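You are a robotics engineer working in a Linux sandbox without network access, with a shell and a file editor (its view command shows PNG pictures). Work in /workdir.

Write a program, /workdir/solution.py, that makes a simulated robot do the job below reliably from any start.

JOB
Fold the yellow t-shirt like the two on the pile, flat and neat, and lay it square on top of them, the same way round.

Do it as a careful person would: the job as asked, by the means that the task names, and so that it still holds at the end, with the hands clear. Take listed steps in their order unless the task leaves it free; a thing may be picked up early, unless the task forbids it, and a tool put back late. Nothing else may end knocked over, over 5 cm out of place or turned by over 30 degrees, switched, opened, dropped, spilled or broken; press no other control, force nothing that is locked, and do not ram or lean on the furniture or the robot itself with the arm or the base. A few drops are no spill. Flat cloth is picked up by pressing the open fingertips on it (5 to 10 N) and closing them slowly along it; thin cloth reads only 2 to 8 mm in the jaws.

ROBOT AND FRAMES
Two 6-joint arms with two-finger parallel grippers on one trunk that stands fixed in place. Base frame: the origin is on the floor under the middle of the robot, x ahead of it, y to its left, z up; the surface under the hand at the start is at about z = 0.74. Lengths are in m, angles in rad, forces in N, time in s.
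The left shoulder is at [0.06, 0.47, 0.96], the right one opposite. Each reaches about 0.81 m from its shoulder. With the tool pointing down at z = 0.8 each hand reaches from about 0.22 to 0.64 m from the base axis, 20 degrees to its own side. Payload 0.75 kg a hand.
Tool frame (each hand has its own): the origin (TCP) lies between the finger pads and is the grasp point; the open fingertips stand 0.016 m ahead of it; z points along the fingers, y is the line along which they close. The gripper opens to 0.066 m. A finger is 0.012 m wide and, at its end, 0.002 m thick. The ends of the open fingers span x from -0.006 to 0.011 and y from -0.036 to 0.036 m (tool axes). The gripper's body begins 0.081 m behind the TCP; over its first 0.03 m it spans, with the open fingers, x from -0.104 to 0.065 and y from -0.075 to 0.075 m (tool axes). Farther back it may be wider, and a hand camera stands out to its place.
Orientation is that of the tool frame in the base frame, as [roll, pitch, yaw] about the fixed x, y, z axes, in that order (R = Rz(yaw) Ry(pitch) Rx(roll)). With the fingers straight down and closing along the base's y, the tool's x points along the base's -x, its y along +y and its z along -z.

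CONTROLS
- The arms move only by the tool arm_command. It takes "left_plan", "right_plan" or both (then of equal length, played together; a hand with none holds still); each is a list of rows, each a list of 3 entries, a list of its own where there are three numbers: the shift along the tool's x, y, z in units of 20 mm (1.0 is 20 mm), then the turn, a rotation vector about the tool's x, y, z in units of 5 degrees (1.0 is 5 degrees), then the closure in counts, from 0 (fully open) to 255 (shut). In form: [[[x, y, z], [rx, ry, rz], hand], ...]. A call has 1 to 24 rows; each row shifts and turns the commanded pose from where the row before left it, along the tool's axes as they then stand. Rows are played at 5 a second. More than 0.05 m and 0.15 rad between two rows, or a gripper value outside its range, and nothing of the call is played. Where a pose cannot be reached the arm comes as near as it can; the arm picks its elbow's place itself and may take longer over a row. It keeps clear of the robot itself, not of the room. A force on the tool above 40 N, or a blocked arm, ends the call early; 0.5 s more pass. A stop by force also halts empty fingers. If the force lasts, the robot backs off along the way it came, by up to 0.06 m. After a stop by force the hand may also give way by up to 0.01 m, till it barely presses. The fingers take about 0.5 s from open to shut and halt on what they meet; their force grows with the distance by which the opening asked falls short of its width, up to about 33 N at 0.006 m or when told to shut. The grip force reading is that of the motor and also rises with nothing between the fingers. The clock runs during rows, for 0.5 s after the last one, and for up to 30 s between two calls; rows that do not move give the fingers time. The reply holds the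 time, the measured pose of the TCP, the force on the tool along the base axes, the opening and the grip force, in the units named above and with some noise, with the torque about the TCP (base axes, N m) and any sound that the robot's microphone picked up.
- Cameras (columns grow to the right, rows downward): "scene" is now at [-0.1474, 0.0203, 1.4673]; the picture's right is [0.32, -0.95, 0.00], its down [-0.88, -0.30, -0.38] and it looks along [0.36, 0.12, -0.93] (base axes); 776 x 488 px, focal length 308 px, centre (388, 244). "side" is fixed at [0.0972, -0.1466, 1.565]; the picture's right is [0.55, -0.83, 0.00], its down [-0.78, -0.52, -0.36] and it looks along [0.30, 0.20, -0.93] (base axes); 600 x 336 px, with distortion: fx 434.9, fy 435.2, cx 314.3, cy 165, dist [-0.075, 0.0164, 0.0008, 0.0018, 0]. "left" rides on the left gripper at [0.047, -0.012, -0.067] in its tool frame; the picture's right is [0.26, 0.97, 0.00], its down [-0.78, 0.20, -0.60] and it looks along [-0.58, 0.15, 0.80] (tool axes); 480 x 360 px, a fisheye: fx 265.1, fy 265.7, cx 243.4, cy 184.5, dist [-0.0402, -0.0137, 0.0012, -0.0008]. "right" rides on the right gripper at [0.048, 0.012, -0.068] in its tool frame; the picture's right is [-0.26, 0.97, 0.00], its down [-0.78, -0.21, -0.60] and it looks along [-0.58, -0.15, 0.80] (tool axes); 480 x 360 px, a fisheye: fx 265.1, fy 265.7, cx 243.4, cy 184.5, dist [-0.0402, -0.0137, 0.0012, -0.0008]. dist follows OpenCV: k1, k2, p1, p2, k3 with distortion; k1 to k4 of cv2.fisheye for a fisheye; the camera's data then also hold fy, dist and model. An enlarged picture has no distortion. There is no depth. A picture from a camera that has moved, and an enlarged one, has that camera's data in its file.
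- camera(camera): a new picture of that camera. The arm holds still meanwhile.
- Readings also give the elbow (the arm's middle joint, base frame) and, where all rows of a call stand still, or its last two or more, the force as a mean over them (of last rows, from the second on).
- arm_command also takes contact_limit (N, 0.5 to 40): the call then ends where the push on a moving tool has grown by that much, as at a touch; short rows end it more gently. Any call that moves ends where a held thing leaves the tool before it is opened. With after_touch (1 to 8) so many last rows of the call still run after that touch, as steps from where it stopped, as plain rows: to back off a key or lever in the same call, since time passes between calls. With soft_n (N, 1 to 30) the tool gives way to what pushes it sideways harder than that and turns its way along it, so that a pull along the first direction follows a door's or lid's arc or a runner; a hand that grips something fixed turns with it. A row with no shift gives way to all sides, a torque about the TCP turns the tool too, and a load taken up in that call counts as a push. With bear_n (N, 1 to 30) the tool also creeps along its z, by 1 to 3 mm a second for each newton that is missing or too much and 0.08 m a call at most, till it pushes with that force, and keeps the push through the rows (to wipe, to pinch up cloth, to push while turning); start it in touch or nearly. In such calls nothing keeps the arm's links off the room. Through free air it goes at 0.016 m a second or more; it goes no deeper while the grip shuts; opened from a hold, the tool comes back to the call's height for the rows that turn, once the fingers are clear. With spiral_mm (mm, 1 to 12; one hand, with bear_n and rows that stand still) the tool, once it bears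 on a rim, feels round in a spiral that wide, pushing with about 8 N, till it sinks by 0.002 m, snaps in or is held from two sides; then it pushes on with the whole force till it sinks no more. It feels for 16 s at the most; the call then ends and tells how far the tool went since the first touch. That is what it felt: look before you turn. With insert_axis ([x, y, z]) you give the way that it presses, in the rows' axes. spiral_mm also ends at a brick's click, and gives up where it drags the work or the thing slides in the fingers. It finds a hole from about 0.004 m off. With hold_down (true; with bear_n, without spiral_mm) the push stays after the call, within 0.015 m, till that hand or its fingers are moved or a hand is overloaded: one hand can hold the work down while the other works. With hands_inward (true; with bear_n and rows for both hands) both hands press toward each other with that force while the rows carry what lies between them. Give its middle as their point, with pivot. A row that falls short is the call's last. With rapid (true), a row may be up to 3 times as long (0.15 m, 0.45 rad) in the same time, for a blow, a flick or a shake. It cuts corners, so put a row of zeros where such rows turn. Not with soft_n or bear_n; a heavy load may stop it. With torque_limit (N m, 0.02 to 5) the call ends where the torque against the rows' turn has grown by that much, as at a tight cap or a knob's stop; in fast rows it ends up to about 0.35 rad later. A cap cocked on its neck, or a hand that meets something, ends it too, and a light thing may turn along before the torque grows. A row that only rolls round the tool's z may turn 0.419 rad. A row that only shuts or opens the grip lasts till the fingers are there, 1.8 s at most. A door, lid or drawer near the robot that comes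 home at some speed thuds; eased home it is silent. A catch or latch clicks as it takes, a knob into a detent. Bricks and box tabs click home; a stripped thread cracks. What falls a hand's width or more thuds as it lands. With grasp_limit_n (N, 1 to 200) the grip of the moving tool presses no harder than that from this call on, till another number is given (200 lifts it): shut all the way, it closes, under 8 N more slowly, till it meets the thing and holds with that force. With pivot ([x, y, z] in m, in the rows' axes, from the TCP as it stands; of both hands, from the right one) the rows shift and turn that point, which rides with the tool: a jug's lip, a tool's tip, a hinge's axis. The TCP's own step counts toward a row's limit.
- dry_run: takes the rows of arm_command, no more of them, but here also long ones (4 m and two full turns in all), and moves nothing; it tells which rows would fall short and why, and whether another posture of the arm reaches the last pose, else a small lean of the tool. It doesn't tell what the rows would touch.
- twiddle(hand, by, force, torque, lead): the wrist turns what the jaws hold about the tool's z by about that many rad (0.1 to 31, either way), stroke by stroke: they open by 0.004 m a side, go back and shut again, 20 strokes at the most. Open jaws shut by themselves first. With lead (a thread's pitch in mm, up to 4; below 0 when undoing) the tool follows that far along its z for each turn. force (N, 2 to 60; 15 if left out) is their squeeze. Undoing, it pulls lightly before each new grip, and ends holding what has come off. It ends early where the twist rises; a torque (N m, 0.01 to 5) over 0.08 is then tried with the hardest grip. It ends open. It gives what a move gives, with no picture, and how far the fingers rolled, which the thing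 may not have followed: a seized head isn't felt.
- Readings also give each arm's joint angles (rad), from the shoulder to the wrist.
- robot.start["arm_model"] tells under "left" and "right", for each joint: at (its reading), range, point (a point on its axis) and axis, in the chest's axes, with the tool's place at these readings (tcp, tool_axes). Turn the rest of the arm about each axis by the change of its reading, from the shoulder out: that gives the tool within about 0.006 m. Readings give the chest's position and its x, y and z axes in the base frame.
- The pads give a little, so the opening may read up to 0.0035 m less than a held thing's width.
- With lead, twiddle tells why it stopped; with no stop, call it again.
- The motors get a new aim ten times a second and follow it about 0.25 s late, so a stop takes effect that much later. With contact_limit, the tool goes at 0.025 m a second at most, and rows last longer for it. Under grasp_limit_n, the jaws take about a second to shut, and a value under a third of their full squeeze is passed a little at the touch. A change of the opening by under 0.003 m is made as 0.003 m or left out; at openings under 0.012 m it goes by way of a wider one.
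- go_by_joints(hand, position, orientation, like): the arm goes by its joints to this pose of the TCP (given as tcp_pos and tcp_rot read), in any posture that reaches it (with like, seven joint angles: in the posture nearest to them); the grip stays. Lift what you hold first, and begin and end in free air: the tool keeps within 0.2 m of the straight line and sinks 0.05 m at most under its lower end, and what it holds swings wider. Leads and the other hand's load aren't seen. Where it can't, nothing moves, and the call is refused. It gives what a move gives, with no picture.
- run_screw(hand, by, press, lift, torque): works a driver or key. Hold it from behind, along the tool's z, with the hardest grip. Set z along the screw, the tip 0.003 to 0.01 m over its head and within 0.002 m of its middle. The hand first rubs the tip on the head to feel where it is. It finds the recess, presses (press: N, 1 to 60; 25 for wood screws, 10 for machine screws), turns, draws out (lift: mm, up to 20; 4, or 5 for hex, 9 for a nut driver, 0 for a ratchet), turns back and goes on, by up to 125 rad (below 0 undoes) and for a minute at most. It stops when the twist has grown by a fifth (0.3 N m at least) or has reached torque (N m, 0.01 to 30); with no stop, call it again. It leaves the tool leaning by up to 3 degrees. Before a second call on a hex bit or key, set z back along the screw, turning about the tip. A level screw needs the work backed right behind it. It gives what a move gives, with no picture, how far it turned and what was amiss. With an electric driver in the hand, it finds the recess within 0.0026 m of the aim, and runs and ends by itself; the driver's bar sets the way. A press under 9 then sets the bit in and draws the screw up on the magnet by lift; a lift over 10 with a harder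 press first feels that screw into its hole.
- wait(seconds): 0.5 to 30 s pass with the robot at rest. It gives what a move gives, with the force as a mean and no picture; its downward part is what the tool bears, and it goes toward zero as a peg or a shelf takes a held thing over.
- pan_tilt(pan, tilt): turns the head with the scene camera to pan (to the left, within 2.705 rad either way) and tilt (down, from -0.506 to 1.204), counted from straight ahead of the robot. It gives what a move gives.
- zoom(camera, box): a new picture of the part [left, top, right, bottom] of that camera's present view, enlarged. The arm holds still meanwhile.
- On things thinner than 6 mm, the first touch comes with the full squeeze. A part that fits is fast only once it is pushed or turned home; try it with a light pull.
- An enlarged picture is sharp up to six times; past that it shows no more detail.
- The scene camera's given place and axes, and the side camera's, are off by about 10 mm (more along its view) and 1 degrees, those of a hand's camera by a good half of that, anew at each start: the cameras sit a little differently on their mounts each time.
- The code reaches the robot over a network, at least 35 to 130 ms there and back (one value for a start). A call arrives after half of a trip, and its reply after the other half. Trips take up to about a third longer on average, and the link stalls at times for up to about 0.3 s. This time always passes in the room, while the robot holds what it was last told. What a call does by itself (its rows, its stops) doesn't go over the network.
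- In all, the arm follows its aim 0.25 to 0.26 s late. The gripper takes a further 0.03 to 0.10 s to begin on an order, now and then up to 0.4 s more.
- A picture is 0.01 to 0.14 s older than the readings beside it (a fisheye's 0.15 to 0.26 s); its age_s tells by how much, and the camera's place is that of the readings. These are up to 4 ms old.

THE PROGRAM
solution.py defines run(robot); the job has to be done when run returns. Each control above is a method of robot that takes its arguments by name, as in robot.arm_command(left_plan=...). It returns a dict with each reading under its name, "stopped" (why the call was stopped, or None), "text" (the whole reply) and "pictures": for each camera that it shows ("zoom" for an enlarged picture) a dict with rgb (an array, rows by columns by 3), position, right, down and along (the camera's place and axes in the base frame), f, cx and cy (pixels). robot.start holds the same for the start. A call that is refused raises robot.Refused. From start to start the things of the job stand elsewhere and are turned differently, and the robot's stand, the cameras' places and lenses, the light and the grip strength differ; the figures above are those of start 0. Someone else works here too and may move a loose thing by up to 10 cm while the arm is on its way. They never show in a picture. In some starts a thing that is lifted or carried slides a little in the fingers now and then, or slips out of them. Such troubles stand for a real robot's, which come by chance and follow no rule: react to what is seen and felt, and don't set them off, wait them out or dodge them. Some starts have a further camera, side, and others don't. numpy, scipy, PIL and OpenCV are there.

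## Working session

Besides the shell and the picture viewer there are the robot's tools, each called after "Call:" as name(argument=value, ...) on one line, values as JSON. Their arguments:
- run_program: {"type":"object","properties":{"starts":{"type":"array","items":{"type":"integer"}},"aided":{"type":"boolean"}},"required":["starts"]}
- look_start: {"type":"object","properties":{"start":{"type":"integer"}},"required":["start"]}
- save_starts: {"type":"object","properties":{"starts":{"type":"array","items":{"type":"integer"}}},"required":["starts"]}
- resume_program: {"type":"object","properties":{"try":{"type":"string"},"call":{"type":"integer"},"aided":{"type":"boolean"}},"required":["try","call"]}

Start 0 reads:
time_s: 0.0
left_tcp_pos: [0.336, 0.109, 1.0179]
left_tcp_rot: [3.129, -0.009, 3.14]
left_ft_force: [-0.8, 0.4, 0.1]
left_ft_torque: [0.03, -0.03, 0.04]
left_opening: 0.0661
left_finger_force: 0.0
left_joint angles: [0.918, 0.346, 0.0, 1.241, 0.0, 1.573, 0.915]
left_elbow: [0.1559, 0.3449, 1.2218]
right_tcp_pos: [0.3177, -0.1529, 1.0263]
right_tcp_rot: [-3.131, -0.01, -3.138]
right_ft_force: [-0.3, -0.2, -0.3]
right_ft_torque: [-0.03, 0.05, 0.02]
right_opening: 0.0661
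right_finger_force: 0.1
right_joint angles: [0.887, 0.178, 0.0, 1.456, 0.002, 1.522, 0.881]
right_elbow: [0.1311, -0.3828, 1.245]
chest position: [0.0, -0.0001, 0.96]
chest axes: [[1.0, 0.0, 0.0], [0.0, 1.0, 0.0], [0.0, 0.0, 1.0]]
head pan, tilt: [0.328, 1.182]
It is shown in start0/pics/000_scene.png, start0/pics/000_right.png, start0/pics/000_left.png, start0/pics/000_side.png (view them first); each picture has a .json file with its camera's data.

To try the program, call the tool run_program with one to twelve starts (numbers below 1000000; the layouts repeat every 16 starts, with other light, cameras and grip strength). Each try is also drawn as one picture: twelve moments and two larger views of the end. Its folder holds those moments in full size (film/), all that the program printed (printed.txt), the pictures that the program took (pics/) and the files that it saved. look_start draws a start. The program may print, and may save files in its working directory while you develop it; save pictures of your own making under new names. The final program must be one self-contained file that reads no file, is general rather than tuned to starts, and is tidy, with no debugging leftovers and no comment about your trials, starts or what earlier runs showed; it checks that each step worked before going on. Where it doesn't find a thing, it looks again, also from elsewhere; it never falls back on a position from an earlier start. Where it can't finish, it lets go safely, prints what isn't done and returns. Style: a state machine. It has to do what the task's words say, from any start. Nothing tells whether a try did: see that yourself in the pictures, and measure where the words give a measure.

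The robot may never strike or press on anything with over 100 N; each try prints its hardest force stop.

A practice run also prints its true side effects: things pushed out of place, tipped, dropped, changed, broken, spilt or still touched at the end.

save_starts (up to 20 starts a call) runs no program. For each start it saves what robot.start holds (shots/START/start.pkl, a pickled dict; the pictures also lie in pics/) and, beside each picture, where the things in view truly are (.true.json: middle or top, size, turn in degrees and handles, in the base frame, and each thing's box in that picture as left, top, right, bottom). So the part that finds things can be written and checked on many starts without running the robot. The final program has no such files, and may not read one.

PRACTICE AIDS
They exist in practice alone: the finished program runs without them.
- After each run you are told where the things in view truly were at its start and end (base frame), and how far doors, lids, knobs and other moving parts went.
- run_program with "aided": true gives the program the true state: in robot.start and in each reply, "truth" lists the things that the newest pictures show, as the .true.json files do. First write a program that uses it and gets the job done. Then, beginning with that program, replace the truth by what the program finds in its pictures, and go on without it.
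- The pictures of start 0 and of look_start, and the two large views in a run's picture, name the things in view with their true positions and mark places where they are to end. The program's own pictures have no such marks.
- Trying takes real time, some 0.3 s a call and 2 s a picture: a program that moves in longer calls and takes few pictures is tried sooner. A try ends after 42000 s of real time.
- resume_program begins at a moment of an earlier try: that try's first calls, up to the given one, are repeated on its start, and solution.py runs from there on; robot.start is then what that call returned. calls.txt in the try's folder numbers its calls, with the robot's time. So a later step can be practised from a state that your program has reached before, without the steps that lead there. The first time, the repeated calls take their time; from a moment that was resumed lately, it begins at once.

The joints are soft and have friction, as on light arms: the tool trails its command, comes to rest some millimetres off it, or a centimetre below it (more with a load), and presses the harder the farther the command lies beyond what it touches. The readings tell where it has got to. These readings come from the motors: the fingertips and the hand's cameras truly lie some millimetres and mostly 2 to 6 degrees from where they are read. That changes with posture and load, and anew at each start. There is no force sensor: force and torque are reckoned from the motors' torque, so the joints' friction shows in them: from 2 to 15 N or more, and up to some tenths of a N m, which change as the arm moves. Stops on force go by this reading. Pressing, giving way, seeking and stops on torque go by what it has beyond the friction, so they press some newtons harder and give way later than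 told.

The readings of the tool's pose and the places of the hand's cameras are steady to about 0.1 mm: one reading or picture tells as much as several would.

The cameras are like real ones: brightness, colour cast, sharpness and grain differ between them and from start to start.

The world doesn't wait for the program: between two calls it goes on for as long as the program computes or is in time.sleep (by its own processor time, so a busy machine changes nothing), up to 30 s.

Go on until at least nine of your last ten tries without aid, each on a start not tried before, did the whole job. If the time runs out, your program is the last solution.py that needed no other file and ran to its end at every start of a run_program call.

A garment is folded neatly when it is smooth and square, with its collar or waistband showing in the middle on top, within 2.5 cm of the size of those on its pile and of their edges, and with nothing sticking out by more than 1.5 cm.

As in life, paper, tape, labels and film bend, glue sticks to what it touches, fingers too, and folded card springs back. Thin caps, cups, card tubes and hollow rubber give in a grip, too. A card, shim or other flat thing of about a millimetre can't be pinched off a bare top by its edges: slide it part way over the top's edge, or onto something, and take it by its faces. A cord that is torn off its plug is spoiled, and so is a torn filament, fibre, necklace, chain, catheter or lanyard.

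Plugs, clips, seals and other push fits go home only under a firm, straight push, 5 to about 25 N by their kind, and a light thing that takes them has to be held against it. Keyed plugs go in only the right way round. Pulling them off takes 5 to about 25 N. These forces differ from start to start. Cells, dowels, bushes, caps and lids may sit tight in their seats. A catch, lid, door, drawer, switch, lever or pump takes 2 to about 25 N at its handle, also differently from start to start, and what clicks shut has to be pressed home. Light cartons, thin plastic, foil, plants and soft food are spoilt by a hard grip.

```bash
cd /workdir; ls -laR . | head -50; cat start0/pics/*.json; nproc; python3 -c "import cv2, scipy, numpy; print(cv2.__version__, scipy.__version__, numpy.__version__)"
```

```text
.:
total 16
drwxr-xr-x  4 agent agent 4096 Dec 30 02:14 .
drwxr-xr-x 22 root  root  4096 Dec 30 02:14 ..
drwxr-xr-x  2 agent agent 4096 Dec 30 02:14 pics
drwxr-xr-x  3 agent agent 4096 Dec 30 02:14 start0

./pics:
total 8
drwxr-xr-x 2 agent agent 4096 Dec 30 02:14 .
drwxr-xr-x 4 agent agent 4096 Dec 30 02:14 ..

./start0:
total 12
drwxr-xr-x 3 agent agent 4096 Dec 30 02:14 .
drwxr-xr-x 4 agent agent 4096 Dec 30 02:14 ..
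drwxr-xr-x 2 agent agent 4096 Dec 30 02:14 pics

./start0/pics:
total 1256
drwxr-xr-x 2 agent agent   4096 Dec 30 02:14 .
drwxr-xr-x 3 agent agent   4096 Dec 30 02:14 ..
-rw-r--r-- 1 agent agent    276 Jan  1  1970 000_left.json
-rw-r--r-- 1 agent agent 252770 Jan  1  1970 000_left.png
-rw-r--r-- 1 agent agent    278 Jan  1  1970 000_right.json
-rw-r--r-- 1 agent agent 209091 Jan  1  1970 000_right.png
-rw-r--r-- 1 agent agent    198 Jan  1  1970 000_scene.json
-rw-r--r-- 1 agent agent 522239 Jan  1  1970 000_scene.png
-rw-r--r-- 1 agent agent    275 Jan  1  1970 000_side.json
-rw-r--r-- 1 agent agent 269814 Jan  1  1970 000_side.png
{"position": [0.2896, 0.0956, 1.0859], "right": [-0.2534, 0.9673, 0.0149], "down": [0.7822, 0.1958, 0.5915], "along": [0.5692, 0.1615, -0.8061], "f": 265.1, "cx": 243.4, "cy": 184.5, "fy": 265.7, "dist": [-0.0402, -0.0137, 0.0012, -0.0008], "model": "fisheye", "age_s": 0.194}{"position": [0.2705, -0.1405, 1.0949], "right": [0.2517, 0.9677, -0.0127], "down": [0.7832, -0.196, 0.5901], "along": [0.5686, -0.1584, -0.8072], "f": 265.1, "cx": 243.4, "cy": 184.5, "fy": 265.7, "dist": [-0.0402, -0.0137, 0.0012, -0.0008], "model": "fisheye", "age_s": 0.209}{"position": [-0.1474, 0.0203, 1.4673], "right": [0.3215, -0.9469, 0.0], "down": [-0.8761, -0.2975, -0.3794], "along": [0.3592, 0.122, -0.9252], "f": 308.2, "cx": 388.0, "cy": 244.0, "age_s": 0.136}{"position": [0.0972, -0.1466, 1.565], "right": [0.5544, -0.8323, 0.0], "down": [-0.7752, -0.5163, -0.3639], "along": [0.3029, 0.2018, -0.9314], "f": 434.9, "cx": 314.3, "cy": 165.0, "fy": 435.2, "dist": [-0.075, 0.0164, 0.0008, 0.0018, 0], "model": "radial", "age_s": 0.125}2
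4.12.0 1.16.1 2.3.5
```

View /workdir/start0/pics/000_scene.png

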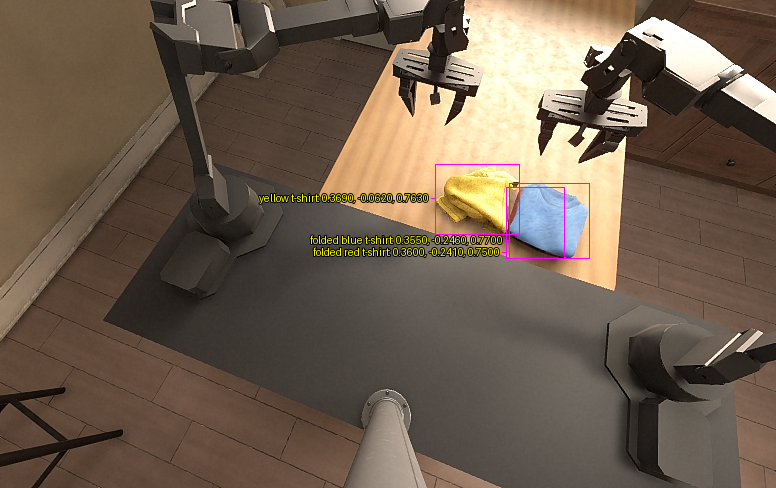

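View /workdir/start0/pics/000_side.png

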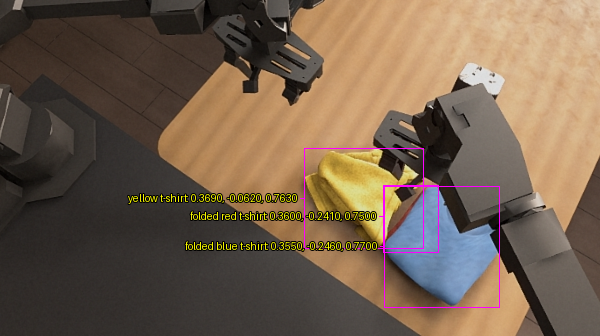

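View /workdir/start0/pics/000_left.png

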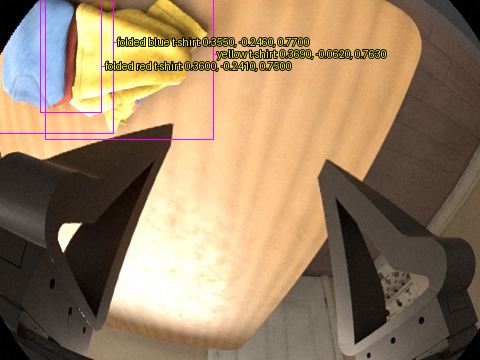

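View /workdir/start0/pics/000_right.png

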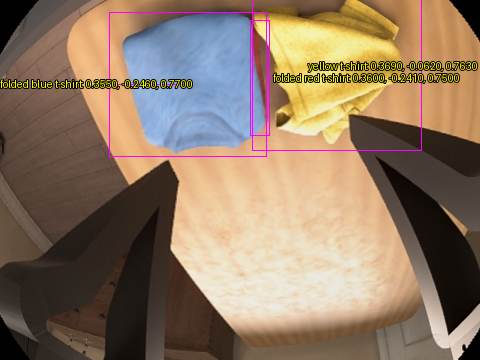

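Call:
save_starts(starts=[0,1,2,3,4,5,6,7,8,9,10,11,12,13,14,15])

```text
shots/0: start.pkl, pics/000_scene.true.json, pics/000_right.true.json, pics/000_left.true.json, pics/000_side.true.json
shots/1: start.pkl, pics/000_scene.true.json, pics/000_right.true.json, pics/000_left.true.json, pics/000_side.true.json
shots/2: start.pkl, pics/000_scene.true.json, pics/000_right.true.json, pics/000_left.true.json, pics/000_side.true.json
shots/3: start.pkl, pics/000_scene.true.json, pics/000_right.true.json, pics/000_left.true.json, pics/000_side.true.json
shots/4: start.pkl, pics/000_scene.true.json, pics/000_right.true.json, pics/000_left.true.json, pics/000_side.true.json
shots/5: start.pkl, pics/000_scene.true.json, pics/000_right.true.json, pics/000_left.true.json, pics/000_side.true.json
shots/6: start.pkl, pics/000_scene.true.json, pics/000_right.true.json, pics/000_left.true.json, pics/000_side.true.json
shots/7: start.pkl, pics/000_scene.true.json, pics/000_right.true.json, pics/000_left.true.json, pics/000_side.true.json
shots/8: start.pkl, pics/000_scene.true.json, pics/000_right.true.json, pics/000_left.true.json, pics/000_side.true.json
shots/9: start.pkl, pics/000_scene.true.json, pics/000_right.true.json, pics/000_left.true.json, pics/000_side.true.json
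shots/10: start.pkl, pics/000_scene.true.json, pics/000_right.true.json, pics/000_left.true.json, pics/000_side.true.json
shots/11: start.pkl, pics/000_scene.true.json, pics/000_right.true.json, pics/000_left.true.json, pics/000_side.true.json
shots/12: start.pkl, pics/000_scene.true.json, pics/000_right.true.json, pics/000_left.true.json, pics/000_side.true.json
shots/13: start.pkl, pics/000_scene.true.json, pics/000_right.true.json, pics/000_left.true.json, pics/000_side.true.json
shots/14: start.pkl, pics/000_scene.true.json, pics/000_right.true.json, pics/000_left.true.json, pics/000_side.true.json
shots/15: start.pkl, pics/000_scene.true.json, pics/000_right.true.json, pics/000_left.true.json, pics/000_side.true.json
```

```bash
cd /workdir; ls shots/*/pics | head -60; cat shots/0/pics/000_scene.true.json; echo; python3 -c "
import pickle
d=pickle.load(open('shots/0/start.pkl','rb'))
for k,v in d.items():
    if k=='pictures':
        for c,p in v.items(): print(c,{a:(b if a!='rgb' else b.shape) for a,b in p.items()})
    else: print(k,':',v)
"; pip list 2>/dev/null; free -g; which gcc g++ cc clang
```

```text
shots/0/pics:
000_left.json
000_left.png
000_left.true.json
000_right.json
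000_right.png
000_right.true.json
000_scene.json
000_scene.png
000_scene.true.json
000_side.json
000_side.png
000_side.true.json

shots/1/pics:
000_left.json
000_left.png
000_left.true.json
000_right.json
000_right.png
000_right.true.json
000_scene.json
000_scene.png
000_scene.true.json
000_side.json
000_side.png
000_side.true.json

shots/10/pics:
000_left.json
000_left.png
000_left.true.json
000_right.json
000_right.png
000_right.true.json
000_scene.json
000_scene.png
000_scene.true.json
000_side.json
000_side.png
000_side.true.json

shots/11/pics:
000_left.json
000_left.png
000_left.true.json
000_right.json
000_right.png
000_right.true.json
000_scene.json
000_scene.png
000_scene.true.json
000_side.json
000_side.png
000_side.true.json

shots/12/pics:
000_left.json
000_left.png
000_left.true.json
{"time_s": 0.0, "things": [{"name": "yellow t-shirt", "centre": [0.369, -0.062, 0.763], "corners": [[0.315, 0.047, 0.745], [0.279, -0.149, 0.758], [0.435, -0.154, 0.764], [0.474, -0.058, 0.742]], "top_z": 0.799, "own_corners": [[0.282, -0.093, 0.742], [0.359, -0.142, 0.755], [0.434, -0.143, 0.752], [0.322, 0.035, 0.741]], "lies_open": 0.24, "neck": [0.479, -0.083, 0.755], "box": [435, 164, 519, 234]}, {"name": "folded blue t-shirt", "centre": [0.355, -0.246, 0.77], "size": [0.18, 0.199, 0.02], "yaw": -97.0, "tilt": 0, "foot_top_z": [0.76, 0.781], "box": [509, 183, 589, 258]}, {"name": "folded red t-shirt", "centre": [0.36, -0.241, 0.75], "size": [0.18, 0.199, 0.02], "yaw": -100.0, "tilt": 0, "foot_top_z": [0.737, 0.762], "box": [506, 187, 564, 258]}]}
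stopped : None
text : time_s: 0.0
left_tcp_pos: [0.336, 0.109, 1.0179]
left_tcp_rot: [3.129, -0.009, 3.14]
left_ft_force: [-0.8, 0.4, 0.1]
left_ft_torque: [0.03, -0.03, 0.04]
left_opening: 0.0661
left_finger_force: 0.0
left_joint angles: [0.918, 0.346, 0.0, 1.241, 0.0, 1.573, 0.915]
left_elbow: [0.1559, 0.3449, 1.2218]
right_tcp_pos: [0.3177, -0.1529, 1.0263]
right_tcp_rot: [-3.131, -0.01, -3.138]
right_ft_force: [-0.3, -0.2, -0.3]
right_ft_torque: [-0.03, 0.05, 0.02]
right_opening: 0.0661
right_finger_force: 0.1
right_joint angles: [0.887, 0.178, 0.0, 1.456, 0.002, 1.522, 0.881]
right_elbow: [0.1311, -0.3828, 1.245]
chest position: [0.0, -0.0001, 0.96]
chest axes: [[1.0, 0.0, 0.0], [0.0, 1.0, 0.0], [0.0, 0.0, 1.0]]
head pan, tilt: [0.328, 1.182]
time_s : 0.0
left_tcp_pos : [0.336, 0.109, 1.0179]
left_tcp_rot : [3.129, -0.009, 3.14]
left_ft_force : [-0.8, 0.4, 0.1]
left_ft_torque : [0.03, -0.03, 0.04]
left_opening : 0.0661
left_finger_force : 0.0
left_joint angles : [0.918, 0.346, 0.0, 1.241, 0.0, 1.573, 0.915]
left_elbow : [0.1559, 0.3449, 1.2218]
right_tcp_pos : [0.3177, -0.1529, 1.0263]
right_tcp_rot : [-3.131, -0.01, -3.138]
right_ft_force : [-0.3, -0.2, -0.3]
right_ft_torque : [-0.03, 0.05, 0.02]
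right_opening : 0.0661
right_finger_force : 0.1
right_joint angles : [0.887, 0.178, 0.0, 1.456, 0.002, 1.522, 0.881]
right_elbow : [0.1311, -0.3828, 1.245]
chest position : [0.0, -0.0001, 0.96]
chest axes : [[1.0, 0.0, 0.0], [0.0, 1.0, 0.0], [0.0, 0.0, 1.0]]
head pan, tilt : [0.328, 1.182]
scene {'position': array([-0.1474,  0.0203,  1.4673]), 'right': array([ 0.3215, -0.9469,  0.    ]), 'down': array([-0.8761, -0.2975, -0.3794]), 'along': array([ 0.3592,  0.122 , -0.9252]), 'f': 308.2, 'cx': 388.0, 'cy': 244.0, 'age_s': 0.136, 'rgb': (488, 776, 3)}
right {'position': array([ 0.2705, -0.1405,  1.0949]), 'right': array([ 0.2517,  0.9677, -0.0127]), 'down': array([ 0.7832, -0.196 ,  0.5901]), 'along': array([ 0.5686, -0.1584, -0.8072]), 'f': 265.1, 'cx': 243.4, 'cy': 184.5, 'fy': 265.7, 'dist': array([-0.0402, -0.0137,  0.0012, -0.0008]), 'model': 'fisheye', 'age_s': 0.209, 'rgb': (360, 480, 3)}
left {'position': array([0.2896, 0.0956, 1.0859]), 'right': array([-0.2534,  0.9673,  0.0149]), 'down': array([0.7822, 0.1958, 0.5915]), 'along': array([ 0.5692,  0.1615, -0.8061]), 'f': 265.1, 'cx': 243.4, 'cy': 184.5, 'fy': 265.7, 'dist': array([-0.0402, -0.0137,  0.0012, -0.0008]), 'model': 'fisheye', 'age_s': 0.194, 'rgb': (360, 480, 3)}
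side {'position': array([ 0.0972, -0.1466,  1.565 ]), 'right': array([ 0.5544, -0.8323,  0.    ]), 'down': array([-0.7752, -0.5163, -0.3639]), 'along': array([ 0.3029,  0.2018, -0.9314]), 'f': 434.9, 'cx': 314.3, 'cy': 165.0, 'fy': 435.2, 'dist': array([-0.075 ,  0.0164,  0.0008,  0.0018,  0.    ]), 'model': 'radial', 'age_s': 0.125, 'rgb': (336, 600, 3)}
arm_model : {'left': {'at': [0.91839, 0.34523, 0.0, 1.24058, 0.0, 1.57202, 0.9149], 'range': [[-3.05433, 3.05433], [-1.81514, 1.22173], [0.0, 0.0], [0.03491, 3.10669], [-3.05433, 3.05433], [-1.8326, 2.19911], [-3.05433, 3.05433]], 'point': [[0.06, 0.47, -0.048], [0.06, 0.47, 0.0], [0.06, 0.47, 0.0], [0.1557, 0.3448, 0.2621], [0.2771, 0.1859, 0.2591], [0.3378, 0.1064, 0.2576], [0.3367, 0.1078, 0.1529]], 'axis': [[0.0, 0.0, -1.0], [0.7946, 0.6071, 0.0], [0.0, 0.0, 0.0], [0.7946, 0.6071, 0.0], [-0.607, 0.7945, 0.0151], [0.7946, 0.6071, 0.0], [0.0099, -0.0129, 0.9999]], 'slides': [False, False, False, False, False, False, False], 'tcp': [0.3359, 0.109, 0.0579], 'tool_axes': [[-1.0, 0.0026, 0.0091], [0.0027, 0.9999, 0.0129], [-0.0091, 0.0129, -0.9999]]}, 'right': {'at': [0.88698, 0.17872, 0.0, 1.45473, 0.00209, 1.52263, 0.88157], 'range': [[-3.05433, 3.05433], [-1.81514, 1.22173], [0.0, 0.0], [0.03491, 3.10669], [-3.05433, 3.05433], [-1.8326, 2.19911], [-3.05433, 3.05433]], 'point': [[0.06, -0.47, -0.0481], [0.06, -0.47, 0.0], [0.06, -0.47, 0.0], [0.1307, -0.3832, 0.2846], [0.2568, -0.2285, 0.2721], [0.3199, -0.1512, 0.2658], [0.3188, -0.1522, 0.1611]], 'axis': [[0.0, 0.0, 1.0], [-0.7751, 0.6318, 0.0], [0.0, 0.0, 0.0], [-0.7751, 0.6318, 0.0], [0.6306, 0.7736, -0.0627], [-0.775, 0.6319, 0.0021], [-0.0109, -0.01, -0.9999]], 'slides': [False, False, False, False, False, False, False], 'tcp': [0.3178, -0.1531, 0.0661], 'tool_axes':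 [[-0.9999, -0.0044, 0.0101], [-0.0045, 0.9999, -0.0099], [-0.0101, -0.01, -0.9999]]}}
               total        used        free      shared  buff/cache   available
Mem:               3           0           3           0           0           3
Swap:              0           0           0which: no gcc in (/usr/local/sbin:/usr/local/bin:/usr/sbin:/usr/bin:/sbin:/bin)
which: no g++ in (/usr/local/sbin:/usr/local/bin:/usr/sbin:/usr/bin:/sbin:/bin)
which: no cc in (/usr/local/sbin:/usr/local/bin:/usr/sbin:/usr/bin:/sbin:/bin)
which: no clang in (/usr/local/sbin:/usr/local/bin:/usr/sbin:/usr/bin:/sbin:/bin)
```

```bash
cd /workdir; mkdir -p tmp; cat > tmp/mont0.py <<'E'
import pickle, json, numpy as np, cv2
ims=[]
for s in range(16):
    d=pickle.load(open(f'shots/{s}/start.pkl','rb'))
    t=json.load(open(f'shots/{s}/pics/000_scene.true.json'))
    print(s, list(d['pictures'].keys()), d['left_tcp_pos'], d['right_tcp_pos'], d['chest position'], d['head pan, tilt'], d['pictures']['scene']['position'], d['pictures']['scene']['f'],d['pictures']['scene']['rgb'].shape, d['arm_model']['left']['point'][0])
    for th in t['things']:
        print('    ',{k:v for k,v in th.items() if k not in('box',)})
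    im=d['pictures']['scene']['rgb'][:,:,::-1].copy()
    im=cv2.resize(im,(776,488))
    cv2.putText(im,str(s),(10,40),0,1.2,(0,0,255),2)
    ims.append(im)
for k in range(4):
    cv2.imwrite(f'tmp/m{k}.png',np.vstack([np.hstack(ims[4*k:4*k+2]),np.hstack(ims[4*k+2:4*k+4])]))
E
python3 tmp/mont0.py
```

```text
0 ['scene', 'right', 'left', 'side'] [0.336, 0.109, 1.0179] [0.3177, -0.1529, 1.0263] [0.0, -0.0001, 0.96] [0.328, 1.182] [-0.1474  0.0203  1.4673] 308.2 (488, 776, 3) [0.06, 0.47, -0.048]
     {'name': 'yellow t-shirt', 'centre': [0.369, -0.062, 0.763], 'corners': [[0.315, 0.047, 0.745], [0.279, -0.149, 0.758], [0.435, -0.154, 0.764], [0.474, -0.058, 0.742]], 'top_z': 0.799, 'own_corners': [[0.282, -0.093, 0.742], [0.359, -0.142, 0.755], [0.434, -0.143, 0.752], [0.322, 0.035, 0.741]], 'lies_open': 0.24, 'neck': [0.479, -0.083, 0.755]}
     {'name': 'folded blue t-shirt', 'centre': [0.355, -0.246, 0.77], 'size': [0.18, 0.199, 0.02], 'yaw': -97.0, 'tilt': 0, 'foot_top_z': [0.76, 0.781]}
     {'name': 'folded red t-shirt', 'centre': [0.36, -0.241, 0.75], 'size': [0.18, 0.199, 0.02], 'yaw': -100.0, 'tilt': 0, 'foot_top_z': [0.737, 0.762]}
1 ['scene', 'right', 'left', 'side'] [0.2839, 0.0516, 1.058] [0.4096, -0.2081, 0.9937] [0.0001, -0.0002, 0.9598] [-0.155, 1.047] [-0.1337 -0.0114  1.4764] 346.2 (488, 776, 3) [0.06, 0.47, -0.048]
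     {'name': 'yellow t-shirt', 'centre': [0.421, -0.038, 0.763], 'corners': [[0.305, -0.083, 0.754], [0.446, -0.149, 0.764], [0.52, -0.076, 0.743], [0.415, 0.083, 0.745]], 'top_z': 0.8, 'own_corners': [[0.33, -0.032, 0.742], [0.38, -0.108, 0.755], [0.449, -0.139, 0.752], [0.416, 0.069, 0.741]], 'lies_open': 0.23, 'neck': [0.514, -0.102, 0.755]}
     {'name': 'folded blue t-shirt', 'centre': [0.505, -0.319, 0.77], 'size': [0.18, 0.199, 0.02], 'yaw': -74.0, 'tilt': 0, 'foot_top_z': [0.76, 0.781]}
     {'name': 'folded red t-shirt', 'centre': [0.509, -0.309, 0.75], 'size': [0.18, 0.199, 0.02], 'yaw': -77.0, 'tilt': 0, 'foot_top_z': [0.737, 0.762]}
2 ['scene', 'right', 'left', 'side'] [0.3137, 0.1635, 1.0856] [0.3431, -0.0808, 1.0297] [-0.0001, -0.0, 0.9599] [-0.143, 0.745] [-0.1138 -0.0134  1.5021] 376.2 (488, 776, 3) [0.06, 0.47, -0.0481]
     {'name': 'yellow t-shirt', 'centre': [0.468, 0.116, 0.763], 'corners': [[0.359, 0.056, 0.754], [0.507, 0.009, 0.764], [0.571, 0.091, 0.743], [0.445, 0.235, 0.745]], 'top_z': 0.8, 'own_corners': [[0.377, 0.11, 0.742], [0.437, 0.041, 0.755], [0.509, 0.02, 0.752], [0.449, 0.222, 0.741]], 'lies_open': 0.24, 'neck': [0.568, 0.066, 0.755]}
     {'name': 'folded blue t-shirt', 'centre': [0.538, -0.18, 0.77], 'size': [0.18, 0.199, 0.02], 'yaw': -74.0, 'tilt': 0, 'foot_top_z': [0.76, 0.781]}
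     {'name': 'folded red t-shirt', 'centre': [0.541, -0.17, 0.75], 'size': [0.18, 0.199, 0.02], 'yaw': -77.0, 'tilt': 0, 'foot_top_z': [0.737, 0.762]}
3 ['scene', 'right', 'left', 'side'] [0.2641, 0.119, 1.0721] [0.3106, -0.1682, 1.0819] [0.0001, -0.0, 0.9601] [0.147, 0.81] [-0.1173  0.0131  1.4962] 326.3 (488, 776, 3) [0.06, 0.47, -0.048]
     {'name': 'yellow t-shirt', 'centre': [0.335, 0.007, 0.763], 'corners': [[0.227, -0.055, 0.754], [0.376, -0.1, 0.764], [0.438, -0.016, 0.743], [0.311, 0.125, 0.745]], 'top_z': 0.8, 'own_corners': [[0.244, 0.0, 0.742], [0.305, -0.068, 0.755], [0.377, -0.089, 0.752], [0.315, 0.112, 0.741]], 'lies_open': 0.24, 'neck': [0.436, -0.042, 0.755]}
     {'name': 'folded blue t-shirt', 'centre': [0.345, -0.295, 0.77], 'size': [0.18, 0.199, 0.02], 'yaw': -80.0, 'tilt': 0, 'foot_top_z': [0.76, 0.781]}
     {'name': 'folded red t-shirt', 'centre': [0.35, -0.286, 0.75], 'size': [0.18, 0.199, 0.02], 'yaw': -83.0, 'tilt': 0, 'foot_top_z': [0.737, 0.762]}
4 ['scene', 'right', 'left', 'side'] [0.3773, 0.1779, 1.008] [0.3573, -0.2158, 1.0539] [0.0001, -0.0001, 0.9601] [0.072, 1.037] [-0.1321  0.0053  1.4773] 327.5 (488, 776, 3) [0.06, 0.47, -0.048]
     {'name': 'yellow t-shirt', 'centre': [0.391, -0.001, 0.763], 'corners': [[0.282, -0.061, 0.754], [0.43, -0.108, 0.764], [0.494, -0.026, 0.743], [0.369, 0.118, 0.745]], 'top_z': 0.8, 'own_corners': [[0.3, -0.007, 0.742], [0.36, -0.076, 0.755], [0.432, -0.097, 0.752], [0.372, 0.105, 0.741]], 'lies_open': 0.24, 'neck': [0.491, -0.052, 0.755]}
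     {'name': 'folded blue t-shirt', 'centre': [0.399, -0.245, 0.77], 'size': [0.18, 0.199, 0.02], 'yaw': -92.0, 'tilt': 0, 'foot_top_z': [0.76, 0.781]}
     {'name': 'folded red t-shirt', 'centre': [0.404, -0.24, 0.75], 'size': [0.18, 0.199, 0.02], 'yaw': -95.0, 'tilt': 0, 'foot_top_z': [0.737, 0.762]}
5 ['scene', 'right', 'left', 'side'] [0.3747, 0.1825, 0.999] [0.3624, -0.2059, 1.0059] [0.0001, -0.0001, 0.96] [-0.284, 0.768] [-0.1177 -0.026   1.5001] 314.6 (488, 776, 3) [0.06, 0.47, -0.0481]
     {'name': 'yellow t-shirt', 'centre': [0.442, 0.005, 0.763], 'corners': [[0.365, 0.099, 0.745], [0.375, -0.1, 0.754], [0.527, -0.07, 0.764], [0.544, 0.033, 0.743]], 'top_z': 0.8, 'own_corners': [[0.364, -0.043, 0.742], [0.45, -0.075, 0.755], [0.523, -0.06, 0.751], [0.375, 0.089, 0.741]], 'lies_open': 0.24, 'neck': [0.554, 0.009, 0.755]}
     {'name': 'folded blue t-shirt', 'centre': [0.397, -0.277, 0.77], 'size': [0.18, 0.199, 0.02], 'yaw': -92.0, 'tilt': 0, 'foot_top_z': [0.76, 0.781]}
     {'name': 'folded red t-shirt', 'centre': [0.403, -0.272, 0.75], 'size': [0.18, 0.199, 0.02], 'yaw': -94.0, 'tilt': 0, 'foot_top_z': [0.737, 0.762]}
6 ['scene', 'right', 'left', 'side'] [0.3486, 0.2313, 1.0715] [0.3393, -0.0946, 1.0264] [-0.0, -0.0002, 0.9602] [-0.016, 0.841] [-1.1830e-01 -1.4000e-03  1.4933e+00] 400.3 (488, 776, 3) [0.06, 0.47, -0.048]
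     {'name': 'yellow t-shirt', 'centre': [0.414, 0.078, 0.763], 'corners': [[0.331, 0.165, 0.745], [0.356, -0.032, 0.754], [0.506, 0.01, 0.764], [0.514, 0.114, 0.743]], 'top_z': 0.8, 'own_corners': [[0.341, 0.023, 0.742], [0.429, -0.002, 0.755], [0.501, 0.02, 0.751], [0.341, 0.156, 0.741]], 'lies_open': 0.24, 'neck': [0.526, 0.091, 0.755]}
     {'name': 'folded blue t-shirt', 'centre': [0.403, -0.187, 0.77], 'size': [0.18, 0.199, 0.02], 'yaw': -103.0, 'tilt': 0, 'foot_top_z': [0.76, 0.781]}
     {'name': 'folded red t-shirt', 'centre': [0.407, -0.183, 0.75], 'size': [0.18, 0.199, 0.02], 'yaw': -106.0, 'tilt': 0, 'foot_top_z': [0.737, 0.762]}
7 ['scene', 'right', 'left', 'side'] [0.3512, 0.0245, 0.9654] [0.3315, -0.3502, 1.0327] [-0.0, 0.0, 0.96] [-0.15, 0.988] [-0.1291 -0.0118  1.481 ] 322.2 (488, 776, 3) [0.06, 0.47, -0.048]
     {'name': 'yellow t-shirt', 'centre': [0.396, -0.179, 0.763], 'corners': [[0.341, -0.072, 0.745], [0.309, -0.268, 0.754], [0.464, -0.27, 0.764], [0.502, -0.173, 0.743]], 'top_z': 0.8, 'own_corners': [[0.31, -0.211, 0.742], [0.388, -0.259, 0.755], [0.463, -0.259, 0.752], [0.348, -0.083, 0.741]], 'lies_open': 0.24, 'neck': [0.507, -0.198, 0.755]}
     {'name': 'folded blue t-shirt', 'centre': [0.415, -0.45, 0.77], 'size': [0.18, 0.199, 0.02], 'yaw': -96.0, 'tilt': 0, 'foot_top_z': [0.76, 0.781]}
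     {'name': 'folded red t-shirt', 'centre': [0.42, -0.445, 0.75], 'size': [0.18, 0.199, 0.02], 'yaw': -99.0, 'tilt': 0, 'foot_top_z': [0.737, 0.762]}
8 ['scene', 'right', 'left', 'side'] [0.3836, 0.2825, 1.0064] [0.2788, -0.0716, 1.0552] [-0.0001, 0.0002, 0.96] [0.042, 0.84] [-0.1183  0.0038  1.4935] 373.9 (488, 776, 3) [0.06, 0.47, -0.0481]
     {'name': 'yellow t-shirt', 'centre': [0.36, 0.118, 0.763], 'corners': [[0.294, 0.22, 0.745], [0.282, 0.022, 0.754], [0.437, 0.034, 0.764], [0.464, 0.135, 0.743]], 'top_z': 0.8, 'own_corners': [[0.277, 0.079, 0.742], [0.359, 0.038, 0.755], [0.434, 0.045, 0.752], [0.302, 0.209, 0.741]], 'lies_open': 0.24, 'neck': [0.472, 0.11, 0.755]}
     {'name': 'folded blue t-shirt', 'centre': [0.418, -0.145, 0.77], 'size': [0.18, 0.199, 0.02], 'yaw': -108.0, 'tilt': 0, 'foot_top_z': [0.76, 0.781]}
     {'name': 'folded red t-shirt', 'centre': [0.422, -0.142, 0.75], 'size': [0.18, 0.199, 0.02], 'yaw': -111.0, 'tilt': 0, 'foot_top_z': [0.737, 0.762]}
9 ['scene', 'right', 'left', 'side'] [0.3216, 0.1461, 1.0345] [0.3224, -0.1432, 1.0303] [0.0, -0.0, 0.96] [-0.047, 0.927] [-0.124  -0.0038  1.486 ] 381.0 (488, 776, 3) [0.06, 0.47, -0.048]
     {'name': 'yellow t-shirt', 'centre': [0.379, -0.071, 0.763], 'corners': [[0.324, 0.037, 0.745], [0.291, -0.159, 0.754], [0.447, -0.163, 0.764], [0.485, -0.066, 0.743]], 'top_z': 0.8, 'own_corners': [[0.293, -0.102, 0.742], [0.37, -0.151, 0.755], [0.445, -0.151, 0.752], [0.331, 0.025, 0.741]], 'lies_open': 0.24, 'neck': [0.489, -0.091, 0.755]}
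     {'name': 'folded blue t-shirt', 'centre': [0.375, -0.293, 0.77], 'size': [0.18, 0.199, 0.02], 'yaw': -79.0, 'tilt': 0, 'foot_top_z': [0.76, 0.781]}
     {'name': 'folded red t-shirt', 'centre': [0.379, -0.283, 0.75], 'size': [0.18, 0.199, 0.02], 'yaw': -81.0, 'tilt': 0, 'foot_top_z': [0.737, 0.762]}
10 ['scene', 'right', 'left', 'side'] [0.3471, 0.0558, 0.9655] [0.3411, -0.242, 1.0774] [-0.0001, -0.0001, 0.96] [-0.119, 0.817] [-0.1175 -0.0106  1.4955] 348.6 (488, 776, 3) [0.06, 0.47, -0.048]
     {'name': 'yellow t-shirt', 'centre': [0.506, -0.108, 0.763], 'corners': [[0.4, -0.044, 0.754], [0.433, -0.195, 0.764], [0.536, -0.21, 0.743], [0.598, -0.029, 0.745]], 'top_z': 0.8, 'own_corners': [[0.456, -0.032, 0.742], [0.426, -0.118, 0.755], [0.444, -0.191, 0.751], [0.589, -0.039, 0.741]], 'lies_open': 0.24, 'neck': [0.513, -0.22, 0.755]}
     {'name': 'folded blue t-shirt', 'centre': [0.356, -0.332, 0.77], 'size': [0.18, 0.199, 0.02], 'yaw': -130.0, 'tilt': 0, 'foot_top_z': [0.76, 0.781]}
     {'name': 'folded red t-shirt', 'centre': [0.365, -0.331, 0.75], 'size': [0.18, 0.199, 0.02], 'yaw': -133.0, 'tilt': 0, 'foot_top_z': [0.737, 0.762]}
11 ['scene', 'right', 'left', 'side'] [0.3297, 0.127, 1.0292] [0.3692, -0.1945, 0.9926] [0.0001, 0.0001, 0.9601] [0.223, 0.948] [-0.1274  0.0182  1.4842] 356.0 (488, 776, 3) [0.06, 0.47, -0.048]
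     {'name': 'yellow t-shirt', 'centre': [0.419, 0.001, 0.763], 'corners': [[0.299, -0.03, 0.754], [0.431, -0.113, 0.764], [0.513, -0.049, 0.743], [0.428, 0.121, 0.745]], 'top_z': 0.8, 'own_corners': [[0.33, 0.018, 0.742], [0.371, -0.064, 0.755], [0.435, -0.102, 0.752], [0.428, 0.108, 0.741]], 'lies_open': 0.24, 'neck': [0.504, -0.073, 0.755]}
     {'name': 'folded blue t-shirt', 'centre': [0.34, -0.284, 0.77], 'size': [0.18, 0.199, 0.02], 'yaw': -104.0, 'tilt': 0, 'foot_top_z': [0.76, 0.781]}
     {'name': 'folded red t-shirt', 'centre': [0.344, -0.281, 0.75], 'size': [0.18, 0.199, 0.02], 'yaw': -106.0, 'tilt': 0, 'foot_top_z': [0.737, 0.762]}
12 ['scene', 'right', 'left', 'side'] [0.3276, 0.1312, 1.0192] [0.3722, -0.1876, 1.0242] [0.0, -0.0001, 0.96] [0.168, 0.944] [-0.1263  0.0136  1.4845] 327.4 (488, 776, 3) [0.06, 0.47, -0.048]
     {'name': 'yellow t-shirt', 'centre': [0.398, 0.009, 0.763], 'corners': [[0.282, -0.012, 0.744], [0.414, -0.104, 0.764], [0.494, -0.057, 0.753], [0.403, 0.13, 0.745]], 'top_z': 0.8, 'own_corners': [[0.308, 0.024, 0.742], [0.352, -0.057, 0.755], [0.418, -0.093, 0.752], [0.403, 0.117, 0.741]], 'lies_open': 0.24, 'neck': [0.486, -0.062, 0.755]}
     {'name': 'folded blue t-shirt', 'centre': [0.447, -0.284, 0.77], 'size': [0.18, 0.199, 0.02], 'yaw': -83.0, 'tilt': 0, 'foot_top_z': [0.76, 0.781]}
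     {'name': 'folded red t-shirt', 'centre': [0.452, -0.275, 0.75], 'size': [0.18, 0.199, 0.02], 'yaw': -85.0, 'tilt': 0, 'foot_top_z': [0.737, 0.762]}
13 ['scene', 'right', 'left', 'side'] [0.2746, 0.0894, 1.0561] [0.2669, -0.1101, 1.0667] [0.0001, -0.0, 0.96] [-0.213, 0.995] [-0.1306 -0.0166  1.4804] 365.9 (488, 776, 3) [0.06, 0.47, -0.0481]
     {'name': 'yellow t-shirt', 'centre': [0.327, 0.021, 0.763], 'corners': [[0.22, -0.042, 0.754], [0.369, -0.085, 0.764], [0.43, -0.001, 0.743], [0.302, 0.139, 0.745]], 'top_z': 0.8, 'own_corners': [[0.236, 0.013, 0.742], [0.298, -0.055, 0.755], [0.37, -0.074, 0.752], [0.305, 0.126, 0.741]], 'lies_open': 0.24, 'neck': [0.429, -0.027, 0.755]}
     {'name': 'folded blue t-shirt', 'centre': [0.348, -0.272, 0.77], 'size': [0.18, 0.199, 0.02], 'yaw': -72.0, 'tilt': 0, 'foot_top_z': [0.76, 0.781]}
     {'name': 'folded red t-shirt', 'centre': [0.351, -0.261, 0.75], 'size': [0.18, 0.199, 0.02], 'yaw': -75.0, 'tilt': 0, 'foot_top_z': [0.737, 0.762]}
14 ['scene', 'right', 'left', 'side'] [0.3359, 0.1059, 0.9995] [0.2613, -0.123, 1.0733] [-0.0002, 0.0, 0.9601] [0.154, 0.958] [-0.1271  0.0124  1.4833] 320.3 (488, 776, 3) [0.06, 0.47, -0.048]
     {'name': 'yellow t-shirt', 'centre': [0.432, -0.044, 0.763], 'corners': [[0.323, -0.105, 0.754], [0.479, -0.141, 0.767], [0.535, -0.069, 0.743], [0.41, 0.075, 0.745]], 'top_z': 0.8, 'own_corners': [[0.341, -0.05, 0.742], [0.401, -0.119, 0.755], [0.471, -0.138, 0.753], [0.413, 0.062, 0.741]], 'lies_open': 0.23, 'neck': [0.532, -0.095, 0.755]}
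     {'name': 'folded blue t-shirt', 'centre': [0.449, -0.237, 0.77], 'size': [0.18, 0.199, 0.02], 'yaw': -83.0, 'tilt': 0, 'foot_top_z': [0.76, 0.781]}
     {'name': 'folded red t-shirt', 'centre': [0.454, -0.228, 0.75], 'size': [0.18, 0.199, 0.02], 'yaw': -85.0, 'tilt': 0, 'foot_top_z': [0.737, 0.762]}
15 ['scene', 'right', 'left', 'side'] [0.3442, 0.2801, 1.0592] [0.3505, -0.0323, 0.9906] [0.0, 0.0001, 0.9601] [0.339, 1.098] [-0.1408  0.0233  1.4729] 309.4 (488, 776, 3) [0.06, 0.47, -0.048]
     {'name': 'yellow t-shirt', 'centre': [0.399, 0.097, 0.763], 'corners': [[0.283, 0.075, 0.744], [0.415, -0.015, 0.764], [0.495, 0.031, 0.753], [0.404, 0.218, 0.745]], 'top_z': 0.8, 'own_corners': [[0.309, 0.112, 0.742], [0.353, 0.031, 0.755], [0.419, -0.005, 0.752], [0.404, 0.205, 0.741]], 'lies_open': 0.24, 'neck': [0.487, 0.027, 0.755]}
     {'name': 'folded blue t-shirt', 'centre': [0.439, -0.136, 0.77], 'size': [0.18, 0.199, 0.02], 'yaw': -84.0, 'tilt': 0, 'foot_top_z': [0.76, 0.781]}
     {'name': 'folded red t-shirt', 'centre': [0.444, -0.128, 0.75], 'size': [0.18, 0.199, 0.02], 'yaw': -86.0, 'tilt': 0, 'foot_top_z': [0.737, 0.762]}
```

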